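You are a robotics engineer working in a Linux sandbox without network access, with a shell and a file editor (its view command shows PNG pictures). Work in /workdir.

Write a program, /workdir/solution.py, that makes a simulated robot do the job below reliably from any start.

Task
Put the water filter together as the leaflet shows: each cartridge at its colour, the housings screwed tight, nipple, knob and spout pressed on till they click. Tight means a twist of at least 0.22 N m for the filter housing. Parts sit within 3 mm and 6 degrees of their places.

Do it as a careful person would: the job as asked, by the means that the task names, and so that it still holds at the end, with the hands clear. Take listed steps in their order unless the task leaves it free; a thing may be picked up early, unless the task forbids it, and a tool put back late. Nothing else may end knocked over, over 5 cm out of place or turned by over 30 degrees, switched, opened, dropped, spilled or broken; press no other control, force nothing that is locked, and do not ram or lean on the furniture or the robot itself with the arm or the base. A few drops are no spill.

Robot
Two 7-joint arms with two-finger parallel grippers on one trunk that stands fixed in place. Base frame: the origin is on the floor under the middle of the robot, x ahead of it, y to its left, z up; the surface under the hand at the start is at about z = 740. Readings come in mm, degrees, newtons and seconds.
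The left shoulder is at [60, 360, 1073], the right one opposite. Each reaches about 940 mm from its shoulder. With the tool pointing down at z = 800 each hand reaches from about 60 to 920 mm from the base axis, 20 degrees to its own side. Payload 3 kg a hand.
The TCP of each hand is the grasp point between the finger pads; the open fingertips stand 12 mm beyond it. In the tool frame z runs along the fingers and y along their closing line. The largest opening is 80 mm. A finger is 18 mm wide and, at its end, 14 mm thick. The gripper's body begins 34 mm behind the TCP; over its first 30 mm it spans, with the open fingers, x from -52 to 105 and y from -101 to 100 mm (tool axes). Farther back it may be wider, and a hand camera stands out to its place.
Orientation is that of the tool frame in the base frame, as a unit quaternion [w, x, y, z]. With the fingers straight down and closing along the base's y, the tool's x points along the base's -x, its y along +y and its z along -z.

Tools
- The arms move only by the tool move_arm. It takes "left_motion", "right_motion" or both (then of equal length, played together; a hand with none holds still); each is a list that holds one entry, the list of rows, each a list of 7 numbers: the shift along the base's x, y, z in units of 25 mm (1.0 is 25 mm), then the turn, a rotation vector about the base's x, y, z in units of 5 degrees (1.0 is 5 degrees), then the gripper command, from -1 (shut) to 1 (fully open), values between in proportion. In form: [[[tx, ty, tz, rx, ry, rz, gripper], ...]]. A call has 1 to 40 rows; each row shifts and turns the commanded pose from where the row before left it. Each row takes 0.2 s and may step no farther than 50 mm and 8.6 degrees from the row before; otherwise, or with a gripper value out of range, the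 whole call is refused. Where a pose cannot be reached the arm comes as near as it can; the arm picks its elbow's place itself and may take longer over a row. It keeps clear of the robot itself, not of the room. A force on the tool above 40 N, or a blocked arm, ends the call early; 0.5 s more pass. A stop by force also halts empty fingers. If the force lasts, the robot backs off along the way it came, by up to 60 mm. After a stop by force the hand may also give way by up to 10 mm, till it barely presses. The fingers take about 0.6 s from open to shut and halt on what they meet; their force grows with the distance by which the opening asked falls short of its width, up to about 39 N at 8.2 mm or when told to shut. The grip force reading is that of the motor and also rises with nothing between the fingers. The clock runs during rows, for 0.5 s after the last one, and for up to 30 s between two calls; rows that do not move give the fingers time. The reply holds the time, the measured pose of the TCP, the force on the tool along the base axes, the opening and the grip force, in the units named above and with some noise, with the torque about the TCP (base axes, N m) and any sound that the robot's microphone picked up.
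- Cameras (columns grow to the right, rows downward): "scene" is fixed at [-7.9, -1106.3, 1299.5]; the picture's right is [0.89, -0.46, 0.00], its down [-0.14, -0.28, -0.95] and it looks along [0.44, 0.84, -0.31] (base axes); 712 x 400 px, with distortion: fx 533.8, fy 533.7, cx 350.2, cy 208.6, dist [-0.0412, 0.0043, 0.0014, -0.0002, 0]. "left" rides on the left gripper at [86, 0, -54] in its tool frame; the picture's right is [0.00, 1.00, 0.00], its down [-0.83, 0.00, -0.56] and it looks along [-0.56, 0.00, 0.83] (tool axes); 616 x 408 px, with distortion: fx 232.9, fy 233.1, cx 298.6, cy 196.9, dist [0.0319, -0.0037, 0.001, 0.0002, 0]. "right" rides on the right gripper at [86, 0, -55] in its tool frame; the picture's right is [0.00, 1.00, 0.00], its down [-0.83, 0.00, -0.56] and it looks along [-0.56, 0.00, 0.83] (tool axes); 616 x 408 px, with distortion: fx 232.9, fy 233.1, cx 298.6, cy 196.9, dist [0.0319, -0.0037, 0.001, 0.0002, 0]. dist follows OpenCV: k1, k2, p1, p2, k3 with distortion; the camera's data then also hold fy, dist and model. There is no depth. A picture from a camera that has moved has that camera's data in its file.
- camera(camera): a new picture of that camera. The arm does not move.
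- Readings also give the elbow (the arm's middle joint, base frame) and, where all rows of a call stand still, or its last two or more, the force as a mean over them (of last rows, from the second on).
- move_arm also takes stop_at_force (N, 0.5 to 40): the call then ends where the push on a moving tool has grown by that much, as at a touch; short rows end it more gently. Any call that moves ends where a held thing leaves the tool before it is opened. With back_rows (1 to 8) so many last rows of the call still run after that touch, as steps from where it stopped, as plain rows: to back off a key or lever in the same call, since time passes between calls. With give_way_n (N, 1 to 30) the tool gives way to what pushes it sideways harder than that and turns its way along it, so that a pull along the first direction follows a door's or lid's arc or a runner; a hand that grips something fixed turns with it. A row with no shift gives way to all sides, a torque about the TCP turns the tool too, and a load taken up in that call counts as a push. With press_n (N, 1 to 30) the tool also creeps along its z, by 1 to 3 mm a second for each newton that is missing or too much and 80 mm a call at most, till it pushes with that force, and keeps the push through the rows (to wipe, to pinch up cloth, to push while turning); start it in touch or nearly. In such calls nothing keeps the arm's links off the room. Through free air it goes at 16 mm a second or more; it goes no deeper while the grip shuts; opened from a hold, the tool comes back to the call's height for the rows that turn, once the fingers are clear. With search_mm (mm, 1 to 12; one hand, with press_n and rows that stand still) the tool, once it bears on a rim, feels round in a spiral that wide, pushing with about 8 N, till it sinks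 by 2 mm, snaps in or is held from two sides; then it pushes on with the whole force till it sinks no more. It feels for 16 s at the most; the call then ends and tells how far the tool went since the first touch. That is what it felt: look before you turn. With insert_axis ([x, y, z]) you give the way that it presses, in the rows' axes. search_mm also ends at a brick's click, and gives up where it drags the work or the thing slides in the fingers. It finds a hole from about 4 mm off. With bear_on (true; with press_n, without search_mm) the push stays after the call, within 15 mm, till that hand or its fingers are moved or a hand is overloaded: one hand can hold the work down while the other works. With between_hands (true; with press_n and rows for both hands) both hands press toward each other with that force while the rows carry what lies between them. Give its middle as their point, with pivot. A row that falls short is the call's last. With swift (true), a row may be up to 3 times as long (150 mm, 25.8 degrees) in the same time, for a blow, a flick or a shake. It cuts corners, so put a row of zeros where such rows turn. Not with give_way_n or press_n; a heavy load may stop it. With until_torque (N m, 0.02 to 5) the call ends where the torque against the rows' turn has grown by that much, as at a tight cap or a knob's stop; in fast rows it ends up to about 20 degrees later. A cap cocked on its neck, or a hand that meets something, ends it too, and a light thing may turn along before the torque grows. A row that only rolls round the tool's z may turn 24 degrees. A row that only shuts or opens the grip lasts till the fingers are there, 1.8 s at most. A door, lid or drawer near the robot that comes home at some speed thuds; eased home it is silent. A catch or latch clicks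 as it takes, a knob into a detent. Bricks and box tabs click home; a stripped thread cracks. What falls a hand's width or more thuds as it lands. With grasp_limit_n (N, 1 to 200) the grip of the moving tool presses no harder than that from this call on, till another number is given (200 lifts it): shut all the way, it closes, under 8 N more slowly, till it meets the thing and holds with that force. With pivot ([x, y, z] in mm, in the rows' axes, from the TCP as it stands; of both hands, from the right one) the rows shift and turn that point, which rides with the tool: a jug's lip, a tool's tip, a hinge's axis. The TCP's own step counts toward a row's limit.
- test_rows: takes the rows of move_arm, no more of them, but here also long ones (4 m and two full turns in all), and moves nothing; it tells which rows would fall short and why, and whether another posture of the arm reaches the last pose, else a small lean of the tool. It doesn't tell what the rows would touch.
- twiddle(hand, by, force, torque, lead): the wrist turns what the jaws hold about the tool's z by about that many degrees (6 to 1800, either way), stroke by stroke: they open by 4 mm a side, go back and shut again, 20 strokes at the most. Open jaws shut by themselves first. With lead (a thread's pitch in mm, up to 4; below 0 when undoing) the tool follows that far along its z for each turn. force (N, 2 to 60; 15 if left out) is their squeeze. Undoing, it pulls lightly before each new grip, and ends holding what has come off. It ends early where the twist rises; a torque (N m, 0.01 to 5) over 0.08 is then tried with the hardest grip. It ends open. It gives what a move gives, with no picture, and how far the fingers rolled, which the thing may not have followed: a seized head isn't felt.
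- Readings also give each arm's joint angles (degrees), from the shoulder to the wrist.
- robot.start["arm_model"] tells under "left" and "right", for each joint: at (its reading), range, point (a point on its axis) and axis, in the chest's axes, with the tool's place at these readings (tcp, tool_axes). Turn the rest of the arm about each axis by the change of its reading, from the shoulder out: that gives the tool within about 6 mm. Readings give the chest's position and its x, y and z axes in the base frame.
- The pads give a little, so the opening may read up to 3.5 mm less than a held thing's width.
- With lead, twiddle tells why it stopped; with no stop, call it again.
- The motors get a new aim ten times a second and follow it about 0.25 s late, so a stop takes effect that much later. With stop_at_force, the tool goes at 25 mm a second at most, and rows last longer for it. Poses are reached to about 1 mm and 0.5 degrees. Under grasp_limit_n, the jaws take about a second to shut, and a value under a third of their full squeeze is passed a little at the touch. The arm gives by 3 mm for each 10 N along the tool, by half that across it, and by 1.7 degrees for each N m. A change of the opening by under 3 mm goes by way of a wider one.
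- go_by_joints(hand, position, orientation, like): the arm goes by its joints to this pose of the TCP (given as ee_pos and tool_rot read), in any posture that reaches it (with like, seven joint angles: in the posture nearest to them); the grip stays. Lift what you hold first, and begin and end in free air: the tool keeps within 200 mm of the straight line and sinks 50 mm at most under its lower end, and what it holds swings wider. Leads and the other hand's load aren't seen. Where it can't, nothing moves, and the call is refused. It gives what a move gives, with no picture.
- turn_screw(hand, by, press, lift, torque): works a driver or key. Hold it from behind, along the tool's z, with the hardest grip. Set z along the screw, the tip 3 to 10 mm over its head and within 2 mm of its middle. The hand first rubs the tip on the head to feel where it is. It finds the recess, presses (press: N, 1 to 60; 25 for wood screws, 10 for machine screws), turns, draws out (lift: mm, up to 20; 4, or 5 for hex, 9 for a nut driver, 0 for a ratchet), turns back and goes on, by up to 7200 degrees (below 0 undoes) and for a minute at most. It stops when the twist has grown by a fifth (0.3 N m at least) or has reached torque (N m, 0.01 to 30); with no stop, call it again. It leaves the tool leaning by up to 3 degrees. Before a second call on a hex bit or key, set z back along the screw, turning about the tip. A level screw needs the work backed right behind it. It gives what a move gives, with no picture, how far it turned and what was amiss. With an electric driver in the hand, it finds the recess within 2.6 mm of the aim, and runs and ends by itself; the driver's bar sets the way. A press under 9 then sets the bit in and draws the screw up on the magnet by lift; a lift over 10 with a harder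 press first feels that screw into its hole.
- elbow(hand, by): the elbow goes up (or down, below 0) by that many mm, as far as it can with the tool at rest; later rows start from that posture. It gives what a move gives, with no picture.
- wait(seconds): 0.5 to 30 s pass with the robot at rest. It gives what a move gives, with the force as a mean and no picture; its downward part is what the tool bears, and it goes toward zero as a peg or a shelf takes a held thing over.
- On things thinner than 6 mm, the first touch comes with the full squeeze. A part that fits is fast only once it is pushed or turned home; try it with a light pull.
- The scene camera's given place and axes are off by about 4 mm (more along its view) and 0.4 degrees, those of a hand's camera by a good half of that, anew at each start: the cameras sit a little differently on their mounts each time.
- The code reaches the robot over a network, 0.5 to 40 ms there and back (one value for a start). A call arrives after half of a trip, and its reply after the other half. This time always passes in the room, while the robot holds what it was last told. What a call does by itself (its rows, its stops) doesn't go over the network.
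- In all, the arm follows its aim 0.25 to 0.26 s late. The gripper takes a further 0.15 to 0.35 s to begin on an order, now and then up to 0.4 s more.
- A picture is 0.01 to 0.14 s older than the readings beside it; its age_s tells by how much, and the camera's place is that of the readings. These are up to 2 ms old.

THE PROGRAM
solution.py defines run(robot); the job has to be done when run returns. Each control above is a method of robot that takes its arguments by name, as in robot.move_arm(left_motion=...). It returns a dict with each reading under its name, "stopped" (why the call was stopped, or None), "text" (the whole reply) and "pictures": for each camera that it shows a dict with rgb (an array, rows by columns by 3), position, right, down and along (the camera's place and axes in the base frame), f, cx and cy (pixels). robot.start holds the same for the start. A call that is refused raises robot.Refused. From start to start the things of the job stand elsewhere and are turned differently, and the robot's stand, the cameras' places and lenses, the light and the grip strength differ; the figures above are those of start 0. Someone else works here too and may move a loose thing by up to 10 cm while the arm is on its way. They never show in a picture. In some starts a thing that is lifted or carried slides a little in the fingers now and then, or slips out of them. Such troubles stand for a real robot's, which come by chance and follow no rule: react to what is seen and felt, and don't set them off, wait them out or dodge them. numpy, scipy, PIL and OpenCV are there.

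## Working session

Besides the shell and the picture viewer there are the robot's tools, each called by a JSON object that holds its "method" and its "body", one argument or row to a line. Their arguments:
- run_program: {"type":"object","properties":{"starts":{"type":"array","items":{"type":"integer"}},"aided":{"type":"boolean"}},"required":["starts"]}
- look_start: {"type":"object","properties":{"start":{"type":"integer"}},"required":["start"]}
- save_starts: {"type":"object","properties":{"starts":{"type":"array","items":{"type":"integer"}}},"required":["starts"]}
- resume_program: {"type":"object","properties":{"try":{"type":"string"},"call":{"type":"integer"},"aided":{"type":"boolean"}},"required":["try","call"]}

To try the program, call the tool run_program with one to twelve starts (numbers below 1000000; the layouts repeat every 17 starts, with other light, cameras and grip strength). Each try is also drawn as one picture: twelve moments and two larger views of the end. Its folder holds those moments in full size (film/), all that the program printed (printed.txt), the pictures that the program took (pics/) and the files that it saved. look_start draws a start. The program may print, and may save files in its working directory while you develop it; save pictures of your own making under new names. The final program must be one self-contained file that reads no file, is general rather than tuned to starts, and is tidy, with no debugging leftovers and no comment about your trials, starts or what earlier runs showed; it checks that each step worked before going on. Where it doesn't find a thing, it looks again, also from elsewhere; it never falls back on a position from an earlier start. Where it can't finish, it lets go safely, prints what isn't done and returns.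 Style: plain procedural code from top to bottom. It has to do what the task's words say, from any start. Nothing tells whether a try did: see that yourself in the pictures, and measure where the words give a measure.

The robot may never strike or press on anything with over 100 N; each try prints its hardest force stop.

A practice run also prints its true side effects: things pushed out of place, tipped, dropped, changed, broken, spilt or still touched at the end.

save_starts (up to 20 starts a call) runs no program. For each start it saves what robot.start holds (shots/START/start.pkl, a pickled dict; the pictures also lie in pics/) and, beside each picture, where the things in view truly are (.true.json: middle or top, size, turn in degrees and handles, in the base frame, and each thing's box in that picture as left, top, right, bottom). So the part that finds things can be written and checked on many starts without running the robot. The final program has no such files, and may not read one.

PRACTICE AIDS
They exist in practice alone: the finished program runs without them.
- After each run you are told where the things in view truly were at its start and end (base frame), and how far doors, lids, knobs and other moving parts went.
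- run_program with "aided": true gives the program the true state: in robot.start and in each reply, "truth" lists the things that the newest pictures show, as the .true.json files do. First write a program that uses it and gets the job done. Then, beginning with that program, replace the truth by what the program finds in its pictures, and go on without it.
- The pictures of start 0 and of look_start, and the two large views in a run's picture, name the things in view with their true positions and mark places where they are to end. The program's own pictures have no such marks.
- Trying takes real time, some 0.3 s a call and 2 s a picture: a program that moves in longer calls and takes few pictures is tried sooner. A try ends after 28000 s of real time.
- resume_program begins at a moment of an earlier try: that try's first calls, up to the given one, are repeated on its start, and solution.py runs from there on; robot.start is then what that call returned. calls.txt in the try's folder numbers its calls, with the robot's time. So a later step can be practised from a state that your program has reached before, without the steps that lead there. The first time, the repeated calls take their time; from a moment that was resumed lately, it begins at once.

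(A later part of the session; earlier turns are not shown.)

{"method": "run_program", "body": {
  "starts": [51,52,56,57,59,64,66,67],
  "aided": true
}}

```text
start 51: the program ran to its end; ended at 995 s after 435 calls; force stops 0; side effects: none; picture: runs/022_start51/film.png
truly, at the start (base frame, mm): filter base middle [530.0, 54.0, 771.0], turned 75.0 degrees; sealing ring middle [500.0, 473.0, 758.0], turned -87.0 degrees; sediment cartridge middle [589.0, 289.0, 800.0], turned 31.0 degrees; sealing ring middle [504.0, 385.0, 758.0], turned -87.0 degrees; carbon cartridge middle [574.0, 499.0, 800.0], turned 18.0 degrees; sealing ring middle [508.0, 297.0, 758.0], turned -87.0 degrees; ceramic cartridge middle [679.0, 455.0, 800.0], turned -85.0 degrees; filter housing middle [712.0, -168.0, 811.0], turned -56.0 degrees; filter housing middle [711.0, -286.0, 811.0], turned 159.0 degrees; filter housing middle [655.0, -416.0, 803.0], turned -82.0 degrees; hose nipple middle [566.0, -160.0, 770.0], turned -121.0 degrees; flow knob middle [568.0, -235.0, 759.0], turned 38.0 degrees; swivel spout middle [534.0, -335.0, 838.0], turned -90.0 degrees; parts board middle [599.0, -255.0, 757.0], turned -90.0 degrees; parts board middle [589.0, 389.0, 753.0], turned -87.0 degrees; leaflet middle [886.0, -2.0, 873.0], turned -86.0 degrees
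truly, at the end (base frame, mm): filter base middle [529.0, 54.0, 771.0], turned 75.0 degrees; sediment cartridge middle [481.0, -23.0, 838.0], turned 31.0 degrees; sealing ring middle [480.0, -22.0, 774.0], turned -84.0 degrees; carbon cartridge middle [505.0, 62.0, 838.0], turned 22.0 degrees; ceramic cartridge middle [528.0, 145.0, 838.0], turned -81.0 degrees; filter housing middle [481.0, -22.0, 840.0], turned -69.0 degrees; filter housing middle [504.0, 61.0, 840.0], turned 147.0 degrees; filter housing middle [528.0, 145.0, 840.0], turned -89.0 degrees; hose nipple middle [544.0, -58.0, 794.0], turned -82.0 degrees; flow knob middle [584.0, 86.0, 783.0], turned -36.0 degrees; swivel spout middle [628.0, 139.0, 863.0], turned 74.0 degrees
Looking again: a move was stopped: TESTDROP housing
Looking again: the knob is no longer where it was
Looking again: a move was stopped: TESTDROP spout
Looking again: a move was stopped: stopped in row 16 (left hand): the held thing left the tool; the commanded pose is now the measured one
The water filter is put together.

start 52: the program ran to its end; ended at 1675 s after 722 calls; force stops 0; side effects: none; picture: runs/022_start52/film.png
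truly, at the start (base frame, mm): filter base middle [661.0, 45.0, 771.0], turned 0.0 degrees; sealing ring middle [621.0, 497.0, 758.0], turned -100.0 degrees; sediment cartridge middle [677.0, 325.0, 800.0], turned 0.0 degrees; sealing ring middle [606.0, 411.0, 758.0], turned -100.0 degrees; carbon cartridge middle [804.0, 593.0, 757.0], turned -15.0 degrees; sealing ring middle [591.0, 324.0, 758.0], turned -100.0 degrees; ceramic cartridge middle [722.0, 432.0, 800.0], turned -103.0 degrees; filter housing middle [863.0, -57.0, 767.0], turned 154.0 degrees; filter housing middle [717.0, -205.0, 811.0], turned 57.0 degrees; filter housing middle [754.0, -318.0, 811.0], turned -117.0 degrees; hose nipple middle [627.0, -112.0, 770.0], turned 80.0 degrees; flow knob middle [535.0, -122.0, 754.0], turned 85.0 degrees; swivel spout middle [619.0, -300.0, 838.0], turned -99.0 degrees; parts board middle [696.0, -231.0, 757.0], turned -99.0 degrees; parts board middle [689.0, 396.0, 753.0], turned -100.0 degrees
truly, at the end (base frame, mm): filter base middle [660.0, 45.0, 771.0], turned 0.0 degrees; sealing ring middle [574.0, 71.0, 774.0], turned -97.0 degrees; sediment cartridge middle [573.0, 70.0, 838.0], turned 3.0 degrees; sealing ring middle [747.0, 72.0, 774.0], turned -100.0 degrees; sealing ring middle [660.0, 71.0, 774.0], turned -103.0 degrees; ceramic cartridge middle [747.0, 72.0, 838.0], turned -101.0 degrees; filter housing middle [747.0, 72.0, 840.0], turned 155.0 degrees; filter housing middle [573.0, 71.0, 840.0], turned 46.0 degrees; filter housing middle [660.0, 71.0, 840.0], turned 131.0 degrees; hose nipple middle [555.0, 1.0, 794.0], turned 89.0 degrees; flow knob middle [705.0, 2.0, 783.0], turned -16.0 degrees; swivel spout middle [770.0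, -26.0, 863.0], turned 4.0 degrees
Looking again: a move was stopped: TESTDROP sediment cartridge
Looking again: a move was stopped: TESTDROP housing
Looking again: a move was stopped: TESTDROP housing
Looking again: the housing is no longer where it was
Looking again: a move was stopped: TESTDROP nipple
Looking again: a move was stopped: TESTDROP knob
Looking again: a move was stopped: TESTDROP spout
Looking again: the spout is no longer where it was
Looking again: the spout is no longer where it was
The water filter is put together.

start 56: the program ran to its end; ended at 1726 s after 666 calls; force stops 0; side effects: filter spout on the floor; filter housing2 was dropped, not set down; filter spout was dropped, not set down; filter housing1 was dropped, not set down; picture: runs/022_start56/film.png
truly, at the start (base frame, mm): filter base middle [538.0, -12.0, 771.0], turned -96.0 degrees; sealing ring middle [494.0, 411.0, 758.0], turned -91.0 degrees; sediment cartridge middle [697.0, 70.0, 792.0], turned 2.0 degrees; sealing ring middle [493.0, 323.0, 758.0], turned -91.0 degrees; carbon cartridge middle [582.0, 444.0, 800.0], turned -179.0 degrees; sealing ring middle [492.0, 235.0, 758.0], turned -91.0 degrees; ceramic cartridge middle [593.0, 354.0, 800.0], turned 162.0 degrees; filter housing middle [714.0, -210.0, 811.0], turned -160.0 degrees; filter housing middle [707.0, -302.0, 811.0], turned 81.0 degrees; filter housing middle [671.0, -522.0, 767.0], turned -88.0 degrees; hose nipple middle [572.0, -286.0, 770.0], turned -61.0 degrees; flow knob middle [456.0, -320.0, 759.0], turned 120.0 degrees; swivel spout middle [536.0, -400.0, 838.0], turned -86.0 degrees; parts board middle [595.0, -316.0, 757.0], turned -86.0 degrees; parts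 board middle [578.0, 321.0, 753.0], turned -91.0 degrees
truly, at the end (base frame, mm): filter base middle [537.0, -12.0, 771.0], turned -96.0 degrees; sealing ring middle [572.0, 72.0, 774.0], turned -20.0 degrees; sediment cartridge middle [572.0, 72.0, 838.0], turned 0.0 degrees; sealing ring middle [555.0, -101.0, 774.0], turned -94.0 degrees; carbon cartridge middle [563.0, -14.0, 838.0], turned -177.0 degrees; sealing ring middle [562.0, -14.0, 774.0], turned -92.0 degrees; ceramic cartridge middle [555.0, -101.0, 838.0], turned 161.0 degrees; filter housing middle [554.0, -101.0, 840.0], turned -171.0 degrees; filter housing middle [563.0, -14.0, 840.0], turned 77.0 degrees; filter housing middle [572.0, 72.0, 840.0], turned -163.0 degrees; hose nipple middle [504.0, 97.0, 794.0], turned -32.0 degrees; flow knob middle [489.0, -52.0, 783.0], turned -172.0 degrees; swivel spout middle [376.0, 106.0, 9.0], turned 59.0 degrees
Looking again: a move was stopped: TESTDROP ring
Looking again: the ring is not in the fingers
Looking again: the ring is no longer where it was
Looking again: a move was stopped: TESTDROP housing
Looking again: a move was stopped: TESTDROP housing
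Looking again: a move was stopped: TESTDROP nipple
Looking again: a move was stopped: TESTDROP spout
Looking again: the spout is no longer where it was
Looking again: the spout is no longer where it was
Looking again: the spout is no longer where it was
Looking again: the spout is no longer where it was
Looking again: the spout is no longer where it was
Looking again: the spout is no longer where it was
Looking again: the spout is no longer where it was
Looking again: the spout is no longer where it was
Looking again: the spout is no longer where it was
Not done: spout

start 57: the program ran to its end; ended at 1412 s after 600 calls; force stops 0; side effects: none; picture: runs/022_start57/film.png
truly, at the start (base frame, mm): filter base middle [663.0, 82.0, 771.0], turned 80.0 degrees; sealing ring middle [527.0, 539.0, 758.0], turned -95.0 degrees; sediment cartridge middle [488.0, 160.0, 792.0], turned 168.0 degrees; sealing ring middle [519.0, 452.0, 758.0], turned -95.0 degrees; carbon cartridge middle [683.0, 554.0, 800.0], turned -136.0 degrees; sealing ring middle [512.0, 364.0, 758.0], turned -95.0 degrees; ceramic cartridge middle [614.0, 447.0, 800.0], turned 23.0 degrees; filter housing middle [693.0, -127.0, 811.0], turned -90.0 degrees; filter housing middle [682.0, -248.0, 811.0], turned 1.0 degrees; filter housing middle [530.0, -401.0, 803.0], turned 41.0 degrees; hose nipple middle [478.0, -87.0, 770.0], turned 116.0 degrees; flow knob middle [465.0, -256.0, 759.0], turned 116.0 degrees; swivel spout middle [543.0, -295.0, 838.0], turned -90.0 degrees; parts board middle [608.0, -215.0, 757.0], turned -90.0 degrees; parts board middle [604.0, 445.0, 753.0], turned -95.0 degrees
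truly, at the end (base frame, mm): filter base middle [664.0, 83.0, 771.0], turned 79.0 degrees; sealing ring middle [622.0, 4.0, 774.0], turned -98.0 degrees; sediment cartridge middle [622.0, 3.0, 838.0], turned 170.0 degrees; sealing ring middle [657.0, 173.0, 774.0], turned -97.0 degrees; carbon cartridge middle [639.0, 89.0, 838.0], turned -138.0 degrees; sealing ring middle [638.0, 88.0, 774.0], turned -91.0 degrees; ceramic cartridge middle [656.0, 173.0, 838.0], turned 22.0 degrees; filter housing middle [622.0, 3.0, 840.0], turned -143.0 degrees; filter housing middle [656.0, 173.0, 840.0], turned 91.0 degrees; filter housing middle [639.0, 88.0, 840.0], turned 35.0 degrees; hose nipple middle [687.0, -29.0, 794.0], turned 42.0 degrees; flow knob middle [716.0, 119.0, 783.0], turned -2.0 degrees; swivel spout middle [756.0, 175.0, 863.0], turned 80.0 degrees
Looking again: a move was stopped: TESTDROP ring
Looking again: a move was stopped: TESTDROP ceramic cartridge
Looking again: a move was stopped: TESTDROP housing
Looking again: a move was stopped: TESTDROP housing
Looking again: a move was stopped: TESTDROP nipple
Looking again: the nipple was pulled out of a tight spot
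Looking again: the nipple is no longer where it was
Looking again: a move was stopped: TESTDROP spout
Looking again: the spout does not look right on its seat
Looking again: the spout does not look right on its seat
The water filter is put together.

start 59: the program ran to its end; ended at 1521 s after 678 calls; force stops 0; side effects: none; picture: runs/022_start59/film.png
truly, at the start (base frame, mm): filter base middle [637.0, 44.0, 771.0], turned 88.0 degrees; sealing ring middle [473.0, 453.0, 758.0], turned -90.0 degrees; sediment cartridge middle [529.0, 181.0, 757.0], turned 47.0 degrees; sealing ring middle [473.0, 365.0, 758.0], turned -90.0 degrees; carbon cartridge middle [745.0, 487.0, 792.0], turned -142.0 degrees; sealing ring middle [473.0, 277.0, 758.0], turned -90.0 degrees; ceramic cartridge middle [645.0, 420.0, 800.0], turned 129.0 degrees; filter housing middle [801.0, -235.0, 767.0], turned 0.0 degrees; filter housing middle [619.0, -272.0, 811.0], turned 116.0 degrees; filter housing middle [622.0, -441.0, 803.0], turned -151.0 degrees; hose nipple middle [563.0, -209.0, 770.0], turned -90.0 degrees; flow knob middle [488.0, -260.0, 759.0], turned -90.0 degrees; swivel spout middle [493.0, -345.0, 838.0], turned -90.0 degrees; parts board middle [558.0, -265.0, 757.0], turned -90.0 degrees; parts board middle [558.0, 365.0, 753.0], turned -90.0 degrees; leaflet middle [857.0, 93.0, 873.0], turned -97.0 degrees
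truly, at the end (base frame, mm): filter base middle [634.0, 44.0, 771.0], turned 88.0 degrees; sealing ring middle [604.0, -43.0, 774.0], turned -94.0 degrees; sediment cartridge middle [605.0, -42.0, 838.0], turned -100.0 degrees; sealing ring middle [608.0, 45.0, 774.0], turned -85.0 degrees; carbon cartridge middle [609.0, 44.0, 838.0], turned 172.0 degrees; sealing ring middle [612.0, 131.0, 774.0], turned -95.0 degrees; ceramic cartridge middle [612.0, 131.0, 838.0], turned 125.0 degrees; filter housing middle [612.0, 132.0, 840.0], turned 98.0 degrees; filter housing middle [608.0, 45.0, 840.0], turned 109.0 degrees; filter housing middle [605.0, -42.0, 840.0], turned -156.0 degrees; hose nipple middle [674.0, -63.0, 794.0], turned -62.0 degrees; swivel spout middle [711.0, 148.0, 863.0], turned 86.0 degrees
Looking again: a move was stopped: stopped in row 14 (left hand): the held thing left the tool; the commanded pose is now the measured one
Looking again: a move was stopped: TESTDROP nipple
Looking again: the nipple is no longer where it was
Looking again: the nipple is no longer where it was
Looking again: a move was stopped: TESTDROP knob
Looking again: the knob was pulled out of a tight spot
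Looking again: a move was stopped: TESTDROP spout
Looking again: the hand touched something on its way to the spout
Looking again: the spout does not look right on its seat
The water filter is put together.

start 64: the program ran to its end; ended at 1433 s after 610 calls; force stops 0; side effects: none; picture: runs/022_start64/film.png
truly, at the start (base frame, mm): filter base middle [519.0, 1.0, 771.0], turned 93.0 degrees; sealing ring middle [505.0, 393.0, 758.0], turned -91.0 degrees; sediment cartridge middle [583.0, 184.0, 800.0], turned -123.0 degrees; sealing ring middle [503.0, 305.0, 758.0], turned -91.0 degrees; carbon cartridge middle [647.0, 522.0, 792.0], turned -125.0 degrees; sealing ring middle [501.0, 217.0, 758.0], turned -91.0 degrees; ceramic cartridge middle [589.0, 303.0, 800.0], turned 17.0 degrees; filter housing middle [715.0, -242.0, 811.0], turned -76.0 degrees; filter housing middle [718.0, -355.0, 811.0], turned 109.0 degrees; filter housing middle [673.0, -542.0, 767.0], turned -167.0 degrees; hose nipple middle [499.0, -170.0, 762.0], turned 2.0 degrees; flow knob middle [452.0, -380.0, 755.0], turned -92.0 degrees; swivel spout middle [549.0, -425.0, 838.0], turned -88.0 degrees; parts board middle [588.0, 303.0, 753.0], turned -91.0 degrees; parts board middle [611.0, -342.0, 757.0], turned -88.0 degrees; leaflet middle [875.0, 44.0, 873.0], turned -95.0 degrees
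truly, at the end (base frame, mm): filter base middle [515.0, 0.0, 771.0], turned 92.0 degrees; sealing ring middle [490.0, -1.0, 774.0], turned -90.0 degrees; sediment cartridge middle [493.0, -88.0, 838.0], turned -125.0 degrees; sealing ring middle [492.0, -88.0, 774.0], turned -102.0 degrees; carbon cartridge middle [490.0, -1.0, 838.0], turned -124.0 degrees; sealing ring middle [486.0, 86.0, 774.0], turned -69.0 degrees; ceramic cartridge middle [487.0, 86.0, 838.0], turned 18.0 degrees; filter housing middle [492.0, -88.0, 840.0], turned -86.0 degrees; filter housing middle [489.0, -1.0, 840.0], turned -78.0 degrees; filter housing middle [486.0, 86.0, 840.0], turned 112.0 degrees; hose nipple middle [563.0, -104.0, 794.0], turned 15.0 degrees; flow knob middle [558.0, 46.0, 783.0], turned -102.0 degrees; swivel spout middle [584.0, 110.0, 863.0], turned 92.0 degrees
Looking again: a move was stopped: TESTDROP ring
Looking again: a move was stopped: TESTDROP sediment cartridge
Looking again: the sediment cartridge is no longer where it was
Looking again: a move was stopped: TESTDROP housing
Looking again: a move was stopped: TESTDROP spout
Looking again: the hand touched something on its way to the spout
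Looking again: the spout was pulled out of a tight spot
Looking again: the spout did not go onto its seat
Looking again: the spout is no longer where it was
The water filter is put together.

start 66: the program ran to its end; ended at 1202 s after 534 calls; force stops 0; side effects: none; picture: runs/022_start66/film.png
truly, at the start (base frame, mm): filter base middle [717.0, 43.0, 771.0], turned -99.0 degrees; sealing ring middle [598.0, 445.0, 758.0], turned -94.0 degrees; sediment cartridge middle [685.0, 233.0, 800.0], turned 145.0 degrees; sealing ring middle [592.0, 357.0, 758.0], turned -94.0 degrees; carbon cartridge middle [784.0, 416.0, 800.0], turned 43.0 degrees; sealing ring middle [586.0, 269.0, 758.0], turned -94.0 degrees; ceramic cartridge middle [699.0, 376.0, 800.0], turned -130.0 degrees; filter housing middle [797.0, -184.0, 811.0], turned -89.0 degrees; filter housing middle [798.0, -272.0, 811.0], turned -89.0 degrees; filter housing middle [791.0, -389.0, 811.0], turned 22.0 degrees; hose nipple middle [596.0, -114.0, 762.0], turned -159.0 degrees; flow knob middle [552.0, -220.0, 756.0], turned -152.0 degrees; swivel spout middle [649.0, -353.0, 838.0], turned -89.0 degrees; parts board middle [713.0, -273.0, 757.0], turned -89.0 degrees; parts board middle [677.0, 351.0, 753.0], turned -94.0 degrees
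truly, at the end (base frame, mm): filter base middle [718.0, 42.0, 771.0], turned -100.0 degrees; sealing ring middle [742.0, 38.0, 774.0], turned -101.0 degrees; sediment cartridge middle [758.0, 123.0, 838.0], turned 143.0 degrees; sealing ring middle [758.0, 123.0, 774.0], turned -166.0 degrees; carbon cartridge middle [742.0, 38.0, 838.0], turned 13.0 degrees; sealing ring middle [728.0, -48.0, 774.0], turned -94.0 degrees; ceramic cartridge middle [727.0, -48.0, 838.0], turned -135.0 degrees; filter housing middle [728.0, -48.0, 840.0], turned -99.0 degrees; filter housing middle [743.0, 38.0, 840.0], turned 5.0 degrees; filter housing middle [759.0, 123.0, 840.0], turned 4.0 degrees; hose nipple middle [693.0, 154.0, 794.0], turned -104.0 degrees; flow knob middle [666.0, 6.0, 783.0], turned 19.0 degrees; swivel spout middle [627.0, -51.0, 863.0], turned -100.0 degrees
Looking again: a move was stopped: TESTDROP ring
Looking again: a move was stopped: TESTDROP sediment cartridge
Looking again: a move was stopped: TESTDROP housing
Looking again: a move was stopped: stopped in row 7 (right hand): the held thing left the tool; the commanded pose is now the measured one
Looking again: a move was stopped: TESTDROP housing
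Looking again: a move was stopped: TESTDROP nipple
Looking again: the hand touched something on its way to the nipple
Looking again: a move was stopped: stopped in row 15 (left hand): the held thing left the tool; the commanded pose is now the measured one
The water filter is put together.

start 67: the program ran to its end; ended at 1218 s after 553 calls; force stops 0; side effects: none; picture: runs/022_start67/film.png
truly, at the start (base frame, mm): filter base middle [682.0, 90.0, 771.0], turned -171.0 degrees; sealing ring middle [618.0, 564.0, 758.0], turned -91.0 degrees; sediment cartridge middle [674.0, 295.0, 792.0], turned 61.0 degrees; sealing ring middle [616.0, 476.0, 758.0], turned -91.0 degrees; carbon cartridge middle [716.0, 599.0, 800.0], turned -170.0 degrees; sealing ring middle [615.0, 388.0, 758.0], turned -91.0 degrees; ceramic cartridge middle [681.0, 480.0, 800.0], turned -84.0 degrees; filter housing middle [765.0, -76.0, 811.0], turned 130.0 degrees; filter housing middle [763.0, -167.0, 811.0], turned 17.0 degrees; filter housing middle [755.0, -261.0, 811.0], turned -156.0 degrees; hose nipple middle [625.0, -58.0, 770.0], turned -172.0 degrees; flow knob middle [542.0, -130.0, 751.0], turned 48.0 degrees; swivel spout middle [643.0, -245.0, 838.0], turned -90.0 degrees; parts board middle [701.0, 475.0, 753.0], turned -91.0 degrees; parts board middle [708.0, -165.0, 757.0], turned -90.0 degrees
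truly, at the end (base frame, mm): filter base middle [682.0, 90.0, 771.0], turned -172.0 degrees; sealing ring middle [771.0, 77.0, 774.0], turned -130.0 degrees; sediment cartridge middle [771.0, 77.0, 838.0], turned 60.0 degrees; sealing ring middle [685.0, 65.0, 774.0], turned -132.0 degrees; carbon cartridge middle [686.0, 65.0, 838.0], turned -169.0 degrees; sealing ring middle [599.0, 52.0, 774.0], turned -91.0 degrees; ceramic cartridge middle [599.0, 52.0, 838.0], turned -90.0 degrees; filter housing middle [685.0, 65.0, 840.0], turned 126.0 degrees; filter housing middle [599.0, 52.0, 840.0], turned 6.0 degrees; filter housing middle [772.0, 77.0, 840.0], turned -65.0 degrees; hose nipple middle [780.0, 149.0, 794.0], turned -84.0 degrees; flow knob middle [631.0, 128.0, 783.0], turned 54.0 degrees; swivel spout middle [565.0, 147.0, 863.0], turned -171.0 degrees
Looking again: the ring is not in the fingers
Looking again: the ring is not in the fingers
Looking again: a move was stopped: TESTDROP ring
Looking again: the housing is no longer where it was
Looking again: a move was stopped: TESTDROP housing
Looking again: the hand touched something on its way to the knob
Looking again: a move was stopped: TESTDROP spout
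Looking again: the hand touched something on its way to the spout
The water filter is put together.
```

```bash
cd /workdir && wc -l src/*.py && cat build.py && ls runs | tail -20
```

```text
  311 src/a_shapes.py
  309 src/b_vision.py
  178 src/c_search.py
  367 src/d_plan.py
  325 src/e_move.py
  269 src/f_job.py
 1759 total
import sys,glob,os
src=''.join(open(f).read() for f in sorted(glob.glob('/workdir/src/[a-z]_*.py')))
if sys.argv[1]=='final': open('/workdir/solution.py','w').write(src)
else:
    st=open(sys.argv[2],'rb').read() if len(sys.argv)>2 else None
    open('/workdir/solution.py','w').write(src+open('/workdir/dbg.py').read()+f'_MAXSURVEY = {sys.argv[1]}\n_STATE = {st!r}\n'+os.environ.get('X','')+'\n')
017_start37
017_start38
017_start41
017_start43
017_start44
017_start45
017_start46
017_start48
018_start41
019_start36
020_start37
021_start43
022_start51
022_start52
022_start56
022_start57
022_start59
022_start64
022_start66
022_start67
```

```bash
cd /workdir && cat src/f_job.py
```

```text
# ---------------------------------------------------------------- handling a part

# How far above its seat a part meets what it goes over.
MOUTHS = {'ring': 14, 'housing': 9, 'socket': 27, **dict.fromkeys(CARTRIDGES, 16), **dict.fromkeys(PINS, 14)}
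TIGHT = 0.33
PITCH = 3
IN_FINGERS = (0.25, 0.1, 0.2, 0.3, 1, 1)


def is_held(plan):
    opening = readings[plan['hand'] + '_opening']
    fits = opening > 1.5 if 'anyhow' in plan else abs(opening - GRIPS[plan['part']['kind']]['width']) < 7
    return openings[plan['hand']] == 0 and fits


def check_held(plan):
    if not is_held(plan):
        raise Setback(f"the {plan['part']['kind']} is not in the fingers")


def held_part(plan):
    place, axes = pose_of(plan['hand'])
    rot = axes @ plan['hold'][1].T
    return thing(plan['part']['kind'], place - rot @ plan['hold'][0], rot)


def height_over(plan, goal):
    return held_part(plan)['pos'][2] - goal['pos'][2]


def load_of(plan, spare=0):
    """Points on the held part in the tool frame, or as much farther out as it may hang."""
    return (SHAPES[plan['part']['kind']]['skin'] - plan['hold'][0]) @ plan['hold'][1] + vec(0, 0, spare)


def grip(robot, plan):
    """Goes to a loose part, makes sure that it and its neighbours are still there, and grips it."""
    hand, loose, kind = plan['hand'], plan['loose'], plan['loose']['kind']
    take_turn(robot, hand)
    travel(robot, hand, above(tool_pose(plan['part'], plan['hold']), 60))
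    fitted, view = look_closely(robot, hand, loose)
    for item in things if plan['wary'] else ():
        if item['kind'] in GRIPS and 0 < norm(item['pos'] - loose['pos']) < 250 and seems_gone(item, [view]):
            raise Setback(f"the {item['kind']} is no longer where it was")
    change = fitted['rot'] @ loose['rot'].T
    plan['part'] = thing(kind, fitted['pos'] + change @ (plan['part']['pos'] - loose['pos']), change @ plan['part']['rot'])
    pose = tool_pose(plan['part'], plan['hold'])
    openings[hand] = plan['opening']
    go(robot, {hand: [above(pose, 50)]})
    if feel(robot, hand, -45, 5, 6):
        raise Setback(f'the hand touched something on its way to the {kind}')
    align(robot, hand, pose, pose[0], 1)
    set_fingers(robot, hand, 0, GRIPS[kind]['squeeze'])
    check_held(plan)
    forget(loose)


def release(robot, plan):
    """Lets go and lifts the hand. The fingertips first come off the deck round a ring, or out from under the gooseneck."""
    hand, kind = plan['hand'], plan['part']['kind']
    if kind == 'ring':
        go(robot, {hand: [above(pose_of(hand), 1.5)]})
    set_fingers(robot, hand, plan['opening'])
    place, axes = pose_of(hand)
    clear = place - axes[:, 2] * 40 * (kind == 'spout' and axes[2, 2] > -0.6), axes
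    go(robot, {hand: [clear, above(clear, 55)]}, 14)


def check_grip(robot, plan):
    """Looks how the part lies in the fingers, where it may have swung or slid the way that was down."""
    check_held(plan)
    view, (place, axes), held = look(robot, plan['hand']), pose_of(plan['hand']), held_part(plan)
    was_up = held['rot'] @ plan['part']['rot'][2]
    shifts = [aside * np.cross(axes[:, 1], was_up) for aside in (0, -3.5, 3.5)]
    shifts += [-drop * up for up in [UP, was_up][:1 + (was_up[2] < 0.9)] for drop in range(2, 17, 2)]
    guesses = []
    for shift in shifts:
        for angle in (0, -7, 7, -14, 14) if 'seat' in plan['goal'] or 'in_socket' in plan['goal'] else (0,):
            part = dict(held)
            displace(part, np.r_[shift, angle * axes[:, 1]], place, np.eye(3))
            part = fit(part, [view], things, IN_FINGERS, (7, 4, 2), place, axes)
            evidence = (part['match'] - 0.3) * min(part['seen'] / 0.6, 1)
            guesses.append((evidence - 0.04 * norm(np.r_[shift, 3 * angle]) ** 0.4, part))
    part = max(guesses, key=lambda guess: guess[0])[1]
    if part['match'] < 0.25:
        raise Setback(f"the {part['kind']} lies askew in the fingers")
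    plan['hold'] = (place - part['pos']) @ part['rot'], part['rot'].T @ axes
    return view


def set_down(robot, plan, goal):
    """Puts the held part down on a free spot."""
    hand, kind = plan['hand'], goal['kind']
    spare = 40 * ('anyhow' in plan)
    travel(robot, hand, above(tool_pose(goal, plan['hold']), 40 + spare), load_of(plan, spare))
    if goal is plan['goal'] and not spare:
        check_grip(robot, plan)
    align(robot, hand, above(tool_pose(goal, plan['hold']), 33 + spare), goal['pos'] + (33 + spare) * UP, 1)
    if not feel(robot, hand, -25 - spare, 3, 4):
        feel(robot, hand, -22, 1, 3)
    release(robot, plan)
    if spare:
        raise Setback(f'the {kind} was pulled out of a tight spot')
    axis = goal['rot'][:, 2]
    rest = swing(axis, UP if axis[2] > 0.7 else unit(axis * vec(1, 1, 0)))
    things.append(rested(kind, middle_of(goal), turn(rest) @ goal['rot'], things))


def aim(robot, plan, height):
    """Looks at the held part and its seat or socket together, and brings the part to a height right over that."""
    goal, base = plan['goal'], the_base()
    spin = base['rot'].T @ goal['rot']
    view = check_grip(robot, plan)
    if 'seat' in goal:
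        follow_base(view, held_part(plan))
        goal.update(seated(goal['seat'], base), rot=base['rot'] @ spin)
    else:
        socket = fit(of_kind('socket')[0], [view], [held_part(plan)], CLOSE_BY[:5] + (0.01,))
        goal['pos'] = point_of(socket, *SOCKET)
    align(robot, plan['hand'], above(tool_pose(goal, plan['hold']), height), goal['pos'] + height * UP, 0.55)


def lower_onto_seat(robot, plan):
    """Lowers the held part over its boss, spigot or pin, or into the socket, feeling round if it lands on top."""
    hand, goal, kind = plan['hand'], plan['goal'], plan['goal']['kind']
    mouth = MOUTHS[kind if 'seat' in goal else 'socket']
    over = height_of(CARTRIDGES[0]) * (kind == 'housing')
    travel(robot, hand, above(tool_pose(goal, plan['hold']), mouth + over + 22), load_of(plan))
    if over:
        aim(robot, plan, mouth + over + 8)
        if feel(robot, hand, -20, 2, 4) or feel(robot, hand, mouth + 15 - height_over(plan, goal), 5, 5):
            raise Setback('the housing did not go over the cartridge')
    for _ in range(4):
        aim(robot, plan, mouth + 4)
        feel(robot, hand, -mouth - 12, 1, 7)
        check_held(plan)
        if height_over(plan, goal) > mouth - (1 if over else 6):
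            play(robot, {hand: np.repeat(STILL, 4, 0)}, press_n=8, search_mm=4, insert_axis=[0, 0, -1])
        if height_over(plan, goal) < mouth - (0 if over else 6):
            return
        go(robot, {hand: [above(pose_of(hand), 18)]}, 6)
    raise Setback(f'the {kind} did not go onto its seat')


def is_fast(robot, plan):
    """Tries the held part with a light pull."""
    return bool(feel(robot, plan['hand'], 5, 0.4, 3.5)) and is_held(plan)


def click_home(robot, plan):
    for force in (12, 20, 28):
        feel(robot, plan['hand'], -6 - force / 2, 0.7, force)
        if is_fast(robot, plan):
            return
    raise Setback(f"the {plan['goal']['kind']} did not click home")


def screw_tight(robot, plan, started):
    """Lets the housing settle on its thread and screws it down. Takes it in hand again if it jams or doesn't bite."""
    hand = plan['hand']
    set_fingers(robot, hand, 70)
    cap = point_of(plan['goal'], 0, 0, GRIPS['housing']['heights'][0] + 7)
    align(robot, hand, (cap, turn(heading(-pose_of(hand)[1][:, 0]) * UP) @ DOWN), cap, 0.55)
    stopped = note(robot.twiddle(hand=hand, by=1080, force=30, torque=TIGHT, lead=PITCH))
    tight, turned = 'torque' in (stopped or ''), abs(readings.get('fingers rolled', 0))
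    if tight and (started or turned > 500):
        return
    if tight:
        note(robot.twiddle(hand=hand, by=-turned - 180, force=40, lead=-PITCH))
    set_fingers(robot, hand, 0)
    raise Setback('the housing did not screw down')


def carry(robot, plan):
    """Takes a part to its seat and fastens it there, or to the spot from which it is to be gripped anew."""
    hand, goal, kind = plan['hand'], plan['goal'], plan['goal']['kind']
    grip(robot, plan)
    started = norm((goal['pos'] - plan['part']['pos'])[:2]) < 5 and is_fast(robot, plan)
    if not started:
        if feel(robot, hand, 32, 4, 10):
            raise Setback(f'the {kind} did not come up')
        if 'seat' not in goal and 'in_socket' not in goal:
            set_down(robot, plan, goal)
            return
        lower_onto_seat(robot, plan)
    if 'in_socket' in goal:
        feel(robot, hand, -height_over(plan, goal) - 3, 1, 6)
        release(robot, plan)
        things.append(thing(kind, goal['pos'], goal['rot']))
        return
    if kind == 'housing':
        screw_tight(robot, plan, started)
    if kind == 'spout' and started:
        go(robot, {hand: [tool_pose(dict(goal, pos=plan['part']['pos']), plan['hold'])]}, 6)
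    if kind in PINS:
        click_home(robot, plan)
    release(robot, plan)
    view = look(robot, hand)
    follow_base(view, goal)
    part, home = fit_on_seat(goal['seat'], [view]), seated(goal['seat'], the_base())
    askew = norm(turn_of(part['rot'] @ home['rot'].T)) > 4 if kind == 'spout' else tilt_of(part) > 5
    if part['match'] < 0.3 or norm(part['pos'] - home['pos']) > 3 or askew:
        raise Setback(f'the {kind} does not look right on its seat')
    filled.append(goal['seat'])
    things.append(home)


def back_out(robot, plan):
    """After a setback, puts a part that is still in the hand back where it was, and lifts the hand clear."""
    hand = plan['hand']
    mishaps[hand].append(tool_pose(plan['goal' if openings[hand] == 0 else 'part'], plan['hold']))
    try:
        if is_held(plan) and not is_fast(robot, plan):
            set_down(robot, plan, plan['part'])
    except (Setback, robot.Refused) as trouble:
        print('Could not put the part back:', trouble)
        if is_held(plan):
            feel(robot, hand, TABLE + 12 - pose_of(hand)[0][2], 3, 4)
    if openings[hand] == 0:
        set_fingers(robot, hand, readings[hand + '_opening'] + SLACK)
    feel(robot, hand, 50, 5, 15)


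# ---------------------------------------------------------------- the job

def begin(robot):
    note(robot.start)
    things.clear()
    filled.clear()
    for hand in HANDS:
        shoulders[hand] = vec(*readings['chest position']) + vec(60, 360 * SIDES[hand], 0)
        cameras[hand].update(place=CAMERA_PLACE, axes=CAMERA_AXES, cast={})
        openings[hand] = 80
        mishaps[hand].clear()


def run(robot):
    begin(robot)
    setbacks, in_a_row, surveyed = 0, 0, False
    for _ in range(120):
        plan = None
        try:
            if not surveyed:
                survey(robot, setbacks)
            surveyed, seats = True, open_seats()
            if not seats:
                break
            for part in [part for part in things if part['kind'] in [seat[0] for seat in seats] and needs_study(part)]:
                study(robot, part)
            plan = plan_step([seated(seat, the_base()) for seat in seats], things)
            if plan is None:
                raise Setback(f'no {seats[0][0]} was found that can be brought to its seat')
            plan['wary'] = in_a_row % 2 == 0
            carry(robot, plan)
            in_a_row, surveyed = 0, bool(open_seats())
        except (Setback, robot.Refused) as trouble:
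            print('Looking again:', trouble)
            setbacks, in_a_row, surveyed = setbacks + 1, in_a_row + 1, False
            if plan:
                back_out(robot, plan)
            if in_a_row == 10:
                break
    for hand in HANDS:
        try:
            park(robot, hand)
        except (Setback, robot.Refused) as trouble:
            print('Could not park:', trouble)
    missing = [seat[0] for step in STEPS for seat in step if seat not in filled]
    print('Not done: ' + ', '.join(missing) if missing else 'The water filter is put together.')
```

```bash
cd /workdir && cat src/e_move.py
```

```text
# ---------------------------------------------------------------- moving

PARKED = {hand: (vec(400, 640 * SIDES[hand], 1120), DOWN) for hand in HANDS}
STILL = np.zeros((1, 6))
readings = {}
openings = {}
things = []


class Setback(Exception):
    """Something did not go as planned, so the table has to be looked over again."""


def note(reply):
    readings.clear()
    readings.update(reply)
    return reply.get('stopped')


def pose_of(hand):
    w, x, y, z = readings[hand + '_tool_rot']
    return vec(*readings[hand + '_ee_pos']), Rotation.from_quat([x, y, z, w]).as_matrix()


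def above(pose, height):
    return pose[0] + height * UP, pose[1]


def play(robot, motions, **options):
    """Plays rows of shifts and turns for one hand or both. Gives the reason if they were stopped."""
    count = max(len(rows) for rows in motions.values())
    for first in range(0, count, 40):
        for hand, rows in motions.items():
            rows = np.pad(rows, ((0, count - len(rows)), (0, 0)))[first:first + 40] / vec(25, 25, 25, 5, 5, 5)
            options[hand + '_motion'] = [np.c_[rows, np.full(len(rows), openings[hand] / 40 - 1)].tolist()]
        if note(robot.move_arm(**options)):
            return readings['stopped']
    return None


def go(robot, ways, stride=45):
    """Moves one hand or both through tool poses in free air, with a short halt at each."""
    motions = {}
    for hand, poses in ways.items():
        places, axes = blend(hand, [pose_of(hand)] + [pose for pose in poses for _ in range(2)], stride)
        motions[hand] = np.c_[np.diff(places, axis=0), turn_of(axes[1:] @ axes[:-1].transpose(0, 2, 1))]
    if play(robot, motions):
        raise Setback('a move was stopped: ' + readings['stopped'])
    for hand, poses in ways.items():
        place, axes = pose_of(hand)
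        if norm(place - poses[-1][0]) > 15 or norm(turn_of(axes @ poses[-1][1].T)) > 5:
            raise Setback(f'the {hand} hand fell short of its aim')


def raise_elbow(robot, hand):
    """Brings the elbow up again if it has swung aside."""
    ahead = unit((posture(hand, *pose_of(hand))[0] - shoulders[hand]) * vec(1, 1, 0))
    if abs(np.cross(UP, ahead) @ (vec(*readings[hand + '_elbow']) - shoulders[hand])) > 100:
        note(robot.elbow(hand=hand, by=300))


def travel(robot, hand, pose, load=None):
    go(robot, {hand: route(hand, pose_of(hand), pose, things, load)})
    raise_elbow(robot, hand)


def park(robot, hand):
    if norm(pose_of(hand)[0] - PARKED[hand][0]) > 20:
        travel(robot, hand, PARKED[hand])


def align(robot, hand, pose, point, tolerance):
    """Goes to a tool pose close by, and nudges the hand till a point that rides with it is in its place."""
    tip = (point - pose[0]) @ pose[1]
    go(robot, {hand: [pose]}, 12)
    for _ in range(6):
        place, axes = pose_of(hand)
        miss = (point - place - axes @ tip)[:2]
        if norm(miss) < tolerance or play(robot, {hand: [np.r_[0.5 * miss, 0, 0, 0, 0]]}):
            break


def feel(robot, hand, rise, step, force):
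    """Goes straight up or down in steps till the hand meets a force, and tells whether it did."""
    count = int(abs(rise) / step) + 1
    return play(robot, {hand: [np.r_[rise / count * UP, 0, 0, 0]] * count}, stop_at_force=force)


def set_fingers(robot, hand, opening, squeeze=200):
    openings[hand] = min(opening, 80)
    play(robot, {hand: STILL}, grasp_limit_n=squeeze)


def look(robot, hand):
    picture = robot.camera(camera=hand)['pictures'][hand]
    return make_view(hand, picture, readings[hand + '_ee_pos'], readings[hand + '_opening'])


# ---------------------------------------------------------------- knowing where things are

COUNTS = {'base': 1, 'leaflet': 1, 'board': 2, 'ring': 3, 'housing': 3, **dict.fromkeys(CARTRIDGES[::-1], 1),
          'nipple': 1, 'spout': 1, 'knob': 1}
VIEWPOINTS = [(470, 155, 1170, 24), (640, 155, 1140, 14), (640, -155, 1140, 14), (470, -155, 1170, 24)]
VIEW_SHIFTS = [(0, 315, 0), (-40, 420, -30), (25, 250, -30), (-90, 500, 0)]
CLOSE_BY = (1.5, 1.5, 0.1, 0.02, 0.02, 2)


def of_kind(kind):
    return [item for item in things if item['kind'] == kind]


def the_base():
    return of_kind('base')[0]


def forget(item):
    things[:] = [other for other in things if other is not item]


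def fit_on_seat(seat, views):
    """Fits a part that is on its seat's axis, for its height and its tilt, and the spout for its turn too."""
    home = thing(seat[0], point_of(the_base(), *seat[1:]), the_base()['rot'])
    starts = [dict(home, pos=home['pos'] + rise * UP) for rise in (0, 5, 10)]
    starts += swivelled(home, range(-30, 31, 3)) if seat[0] == 'spout' else []
    fits = [fit(start, views, things, (0.2, 0.2, 0.2, 0.4, 0.4, 2), (6, 3, 2), home['pos']) for start in starts]
    return rate(max(fits, key=lambda item: item['match'] - norm(item['pos'] - home['pos']) / 70), views)


def seems_gone(item, views):
    """Whether the place of a thing is in plain sight, and the thing is not there."""
    if any(norm((other['pos'] - item['pos'])[:2]) < 5 for other in of_kind('housing') if other is not item):
        return False
    item = fit(item, views, things, (3, 3, 1, 1, 1, 3), (6, 3, 2))
    return item['seen'] > 0.6 and item['match'] < 0.25


def take_views(robot, shift):
    views = []
    for x, y, z, lean in VIEWPOINTS:
        axes = turn((0, lean, 0)) @ DOWN
        place = vec(x, y, z) - axes @ CAMERA_PLACE
        go(robot, {hand: [(place + vec(*shift) * vec(1, SIDES[hand], 1), axes)] for hand in HANDS})
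        views += [look(robot, hand) for hand in HANDS]
    if not cameras['left']['cast']:
        for view in views[:2]:
            find_fingers(view)
        calibrate(views, [])
    return views


def guesses_for(kind, manner, count, views, former):
    """Fits things of a kind where they were last seen and on their seats, or wherever they may rest in a manner."""
    if manner == 'as before':
        places = [thing(kind, item['pos'], item['rot']) for item in former if item['kind'] == kind]
        places += [reversed_part(item) for item in places if kind == 'housing']
        places += [thing(kind, point_of(the_base(), *seat[1:]) + 5 * UP, turn(lean) @ the_base()['rot'])
                   for seat in open_seats() if seat[0] == kind for lean in circle(7, 0, 6)[:-1]]
        fitted = [rate(settle(item, views, things), views) for item in places]
        for socket in of_kind('socket') if kind == 'spout' else ():
            middle = point_of(socket, *SOCKET)[:2]
            fitted += search(kind, 'standing', count, views, things, (middle - 25, middle + 25))
        return fitted + [fit_on_seat(seat, views) for seat in open_seats() if seat[0] == kind]
    return search(kind, manner, count, views, things)


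def add_thing(item, views):
    """Adds a thing to the known ones, with what is fixed on it."""
    things.append(item)
    if item['kind'] == 'base':
        things.extend(seated(seat, item) for seat in filled)
    if item['kind'] == 'board':
        fixtures = [fit(dict(item, kind=name), views, things, (1, 1, 0.1, 0.01, 0.01, 0.3), (2, 2)) for name in FIXTURES]
        things.append(max(fixtures, key=lambda fixture: fixture['match']))


def find_kinds(kinds, manners, views, former, doubted=()):
    """Adds the things that aren't known yet: sure ones at once, less sure ones when all manners are tried."""
    def wanted(kind):
        return COUNTS[kind] - len(of_kind(kind)) + sum(item['kind'] == kind for item in doubted)

    def merit(item):
        return item['sure'] * (1 if is_borne(item, things) else 0.65)

    guesses = {kind: [] for kind in kinds}
    for manner in manners + (None,):
        for kind in filter(wanted, kinds):
            guesses[kind] += guesses_for(kind, manner, wanted(kind), views, former) if manner else []
            least = {'spout': 0.5, 'ring': 0.5, 'knob': 0.8}.get(kind, 0.56) if manner else 0.4
            for item in sorted(guesses[kind], key=merit, reverse=True):
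                if wanted(kind) and merit(item) > least and is_clear_of(item, things):
                    add_thing(item, views)


def find_parts(views, former):
    """Finds the loose parts. A part that has left its seat counts as loose again."""
    doubted = [item for item in things if 'seat' in item and seems_gone(item, views)]
    find_kinds([kind for kind in COUNTS if kind in GRIPS], ('as before', 'standing', 'lying', 'leaning'), views, former, doubted)
    for item in doubted:
        if len(of_kind(item['kind'])) > COUNTS[item['kind']]:
            filled.remove(item['seat'])
            forget(item)
    for seat in open_seats():
        home = seated(seat, the_base())
        for item in of_kind(seat[0]) if seat[0] in CARTRIDGES + ['ring'] else ():
            if norm(item['pos'] - home['pos']) < 2 and tilt_of(item) < 3:
                filled.append(seat)
                item.update(home)


def survey(robot, turn_number):
    """Looks the table over with both hands, and again from other places while something is missing."""
    for hand in HANDS:
        park(robot, hand)
        openings[hand] = 80
    former = [item for item in things if 'seat' not in item]
    things.clear()
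    for k in range(3):
        views = take_views(robot, VIEW_SHIFTS[(turn_number + k) % len(VIEW_SHIFTS)])
        find_kinds(FLAT, ('as before', 'standing'), views, former)
        if not of_kind('base'):
            continue
        if turn_number + k == 0:
            calibrate(views, of_kind('base') + of_kind('board'))
        find_parts(views, former)
        if turn_number + k == 0:
            calibrate(views, [item for item in things if tilt_of(item) < 1
                              and item['kind'] in ('base', 'board', 'ring', 'housing', 'nipple', 'knob')])
        if all(len(of_kind(kind)) == count for kind, count in COUNTS.items()):
            break
    if not of_kind('base'):
        raise Setback('the filter base was not found')


def refit(item, view, others):
    """Fits a resting thing anew in one close view, also from places round it unless it is plainly where it was."""
    best = fit(item, [view], others, CLOSE_BY, (4, 2.5, 2))
    others = [other for other in others if other is not item]
    for shift in circle(4, 0, 6)[:-1] if best['match'] < 0.65 else ():
        fitted = fit(dict(item, pos=item['pos'] + shift), [view], others, CLOSE_BY, (7, 5, 4, 2.5, 2))
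        best = fitted if fitted['match'] > best['match'] + 0.02 else best
    return rate(best, [view])


def follow_base(view, held):
    """Fits the base anew, and moves the seated parts with it. Where the housings hide it, they vouch for it."""
    base = the_base()
    fitted = refit(base, view, things + [held])
    if fitted['seen'] < 0.06 and not any(seems_gone(item, [view]) for item in of_kind('housing')):
        return
    if fitted['match'] < 0.4:
        raise Setback('the base is no longer where it was')
    base.update(fitted)
    for item in things:
        if 'seat' in item:
            item.update(seated(item['seat'], base))


def look_closely(robot, hand, part):
    """Fits a loose part anew from close by."""
    view = look(robot, hand)
    fitted = refit(part, view, things)
    if is_fallen_spout(part) and fitted['match'] > 0.35:
        return part, view
    if (fitted['sure'] < 0.3 and fitted['match'] < 0.55) or norm(middle_of(fitted) - middle_of(part)) > 9:
        raise Setback(f"the {part['kind']} is no longer where it was")
    return fitted, view


def bore_down(knob, views):
    """The knob with its bored end as its underside. The end that faces a camera best is plain or bored."""
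    view = max(views, key=lambda view: abs(unit(view['eye'] - middle_of(knob)) @ knob['rot'][:, 2]))
    if (view['eye'] - middle_of(knob)) @ knob['rot'][:, 2] < 0:
        knob = reversed_part(knob)
    face = np.vstack([circle(radius, height_of('knob'), 12) for radius in (1.5, 3, 4.5, 7)])
    light = read_map(view, view['measures']['light'], face @ knob['rot'].T + knob['pos'])[0]
    uneven = np.std(light - face @ np.linalg.lstsq(face, light, rcond=None)[0])
    return reversed_part(knob) if uneven > 0.07 else knob


def needs_study(part):
    if 'studied' in part or 'seat' in part:
        return False
    tilt = tilt_of(part)
    unclear = {'knob': True, 'housing': tilt > 1, 'spout': 6 < tilt < 20}.get(part['kind'], 1 < tilt % 90 < 89)
    return unclear or part.get('sure', part['kind'] != 'spout') < 0.5


def study(robot, part):
    """Fits a part anew from close by, in views from three sides. The first faces one of its ends."""
    others, choices = [other for other in things if other is not part], []
    heights = (300,) if is_fallen_spout(part) else (60, 90, 140, 200, 260)
    height, nearer, yaw = lattice(heights, (0, 60, 120), SPINS).T[..., None]
    axes = turn(yaw * UP) @ DOWN
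    for hand in HANDS:
        places = middle_of(part) + height * UP + nearer * unit((shoulders[hand] - middle_of(part)) * vec(1, 1, 0))
        eyes = places + axes @ CAMERA_PLACE
        hidden = gap(np.linspace(middle_of(part), eyes, 40), others, 6).min(0) < 5
        cost = pose_costs(hand, places, axes, (80,), things, lift=0) + 20 * hidden + (height / 30 + nearer / 5)[:, 0]
        end_on = cost - 30 * np.minimum(abs(unit(eyes - middle_of(part)) @ part['rot'][:, 2]), 0.75)
        chosen, total = [end_on.argmin()], end_on.min()
        for _ in range(2):
            cost = cost + np.maximum(120 - norm((eyes - eyes[chosen[-1]])[:, :2]), 0) / 4
            chosen, total = chosen + [cost.argmin()], total + cost.min()
        choices.append((total, hand, list(zip(places[chosen], axes[chosen]))))
    total, hand, poses = min(choices, key=lambda choice: choice[0])
    part['studied'] = True
    if not np.isfinite(total):
        return
    take_turn(robot, hand)
    views = []
    for pose in poses:
        travel(robot, hand, pose)
        views.append(look(robot, hand))
    fitted = polish(rate(settle(part, views, others), views), views, others)
    if fitted['sure'] < 0.35:
        raise Setback(f"the {part['kind']} is no longer where it was")
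    part.update(bore_down(fitted, views) if part['kind'] == 'knob' else fitted)


def take_turn(robot, hand):
    """Parks the other hand, and has this one open wide on its next move."""
    park(robot, HANDS[1 - HANDS.index(hand)])
    openings[hand] = 80
```

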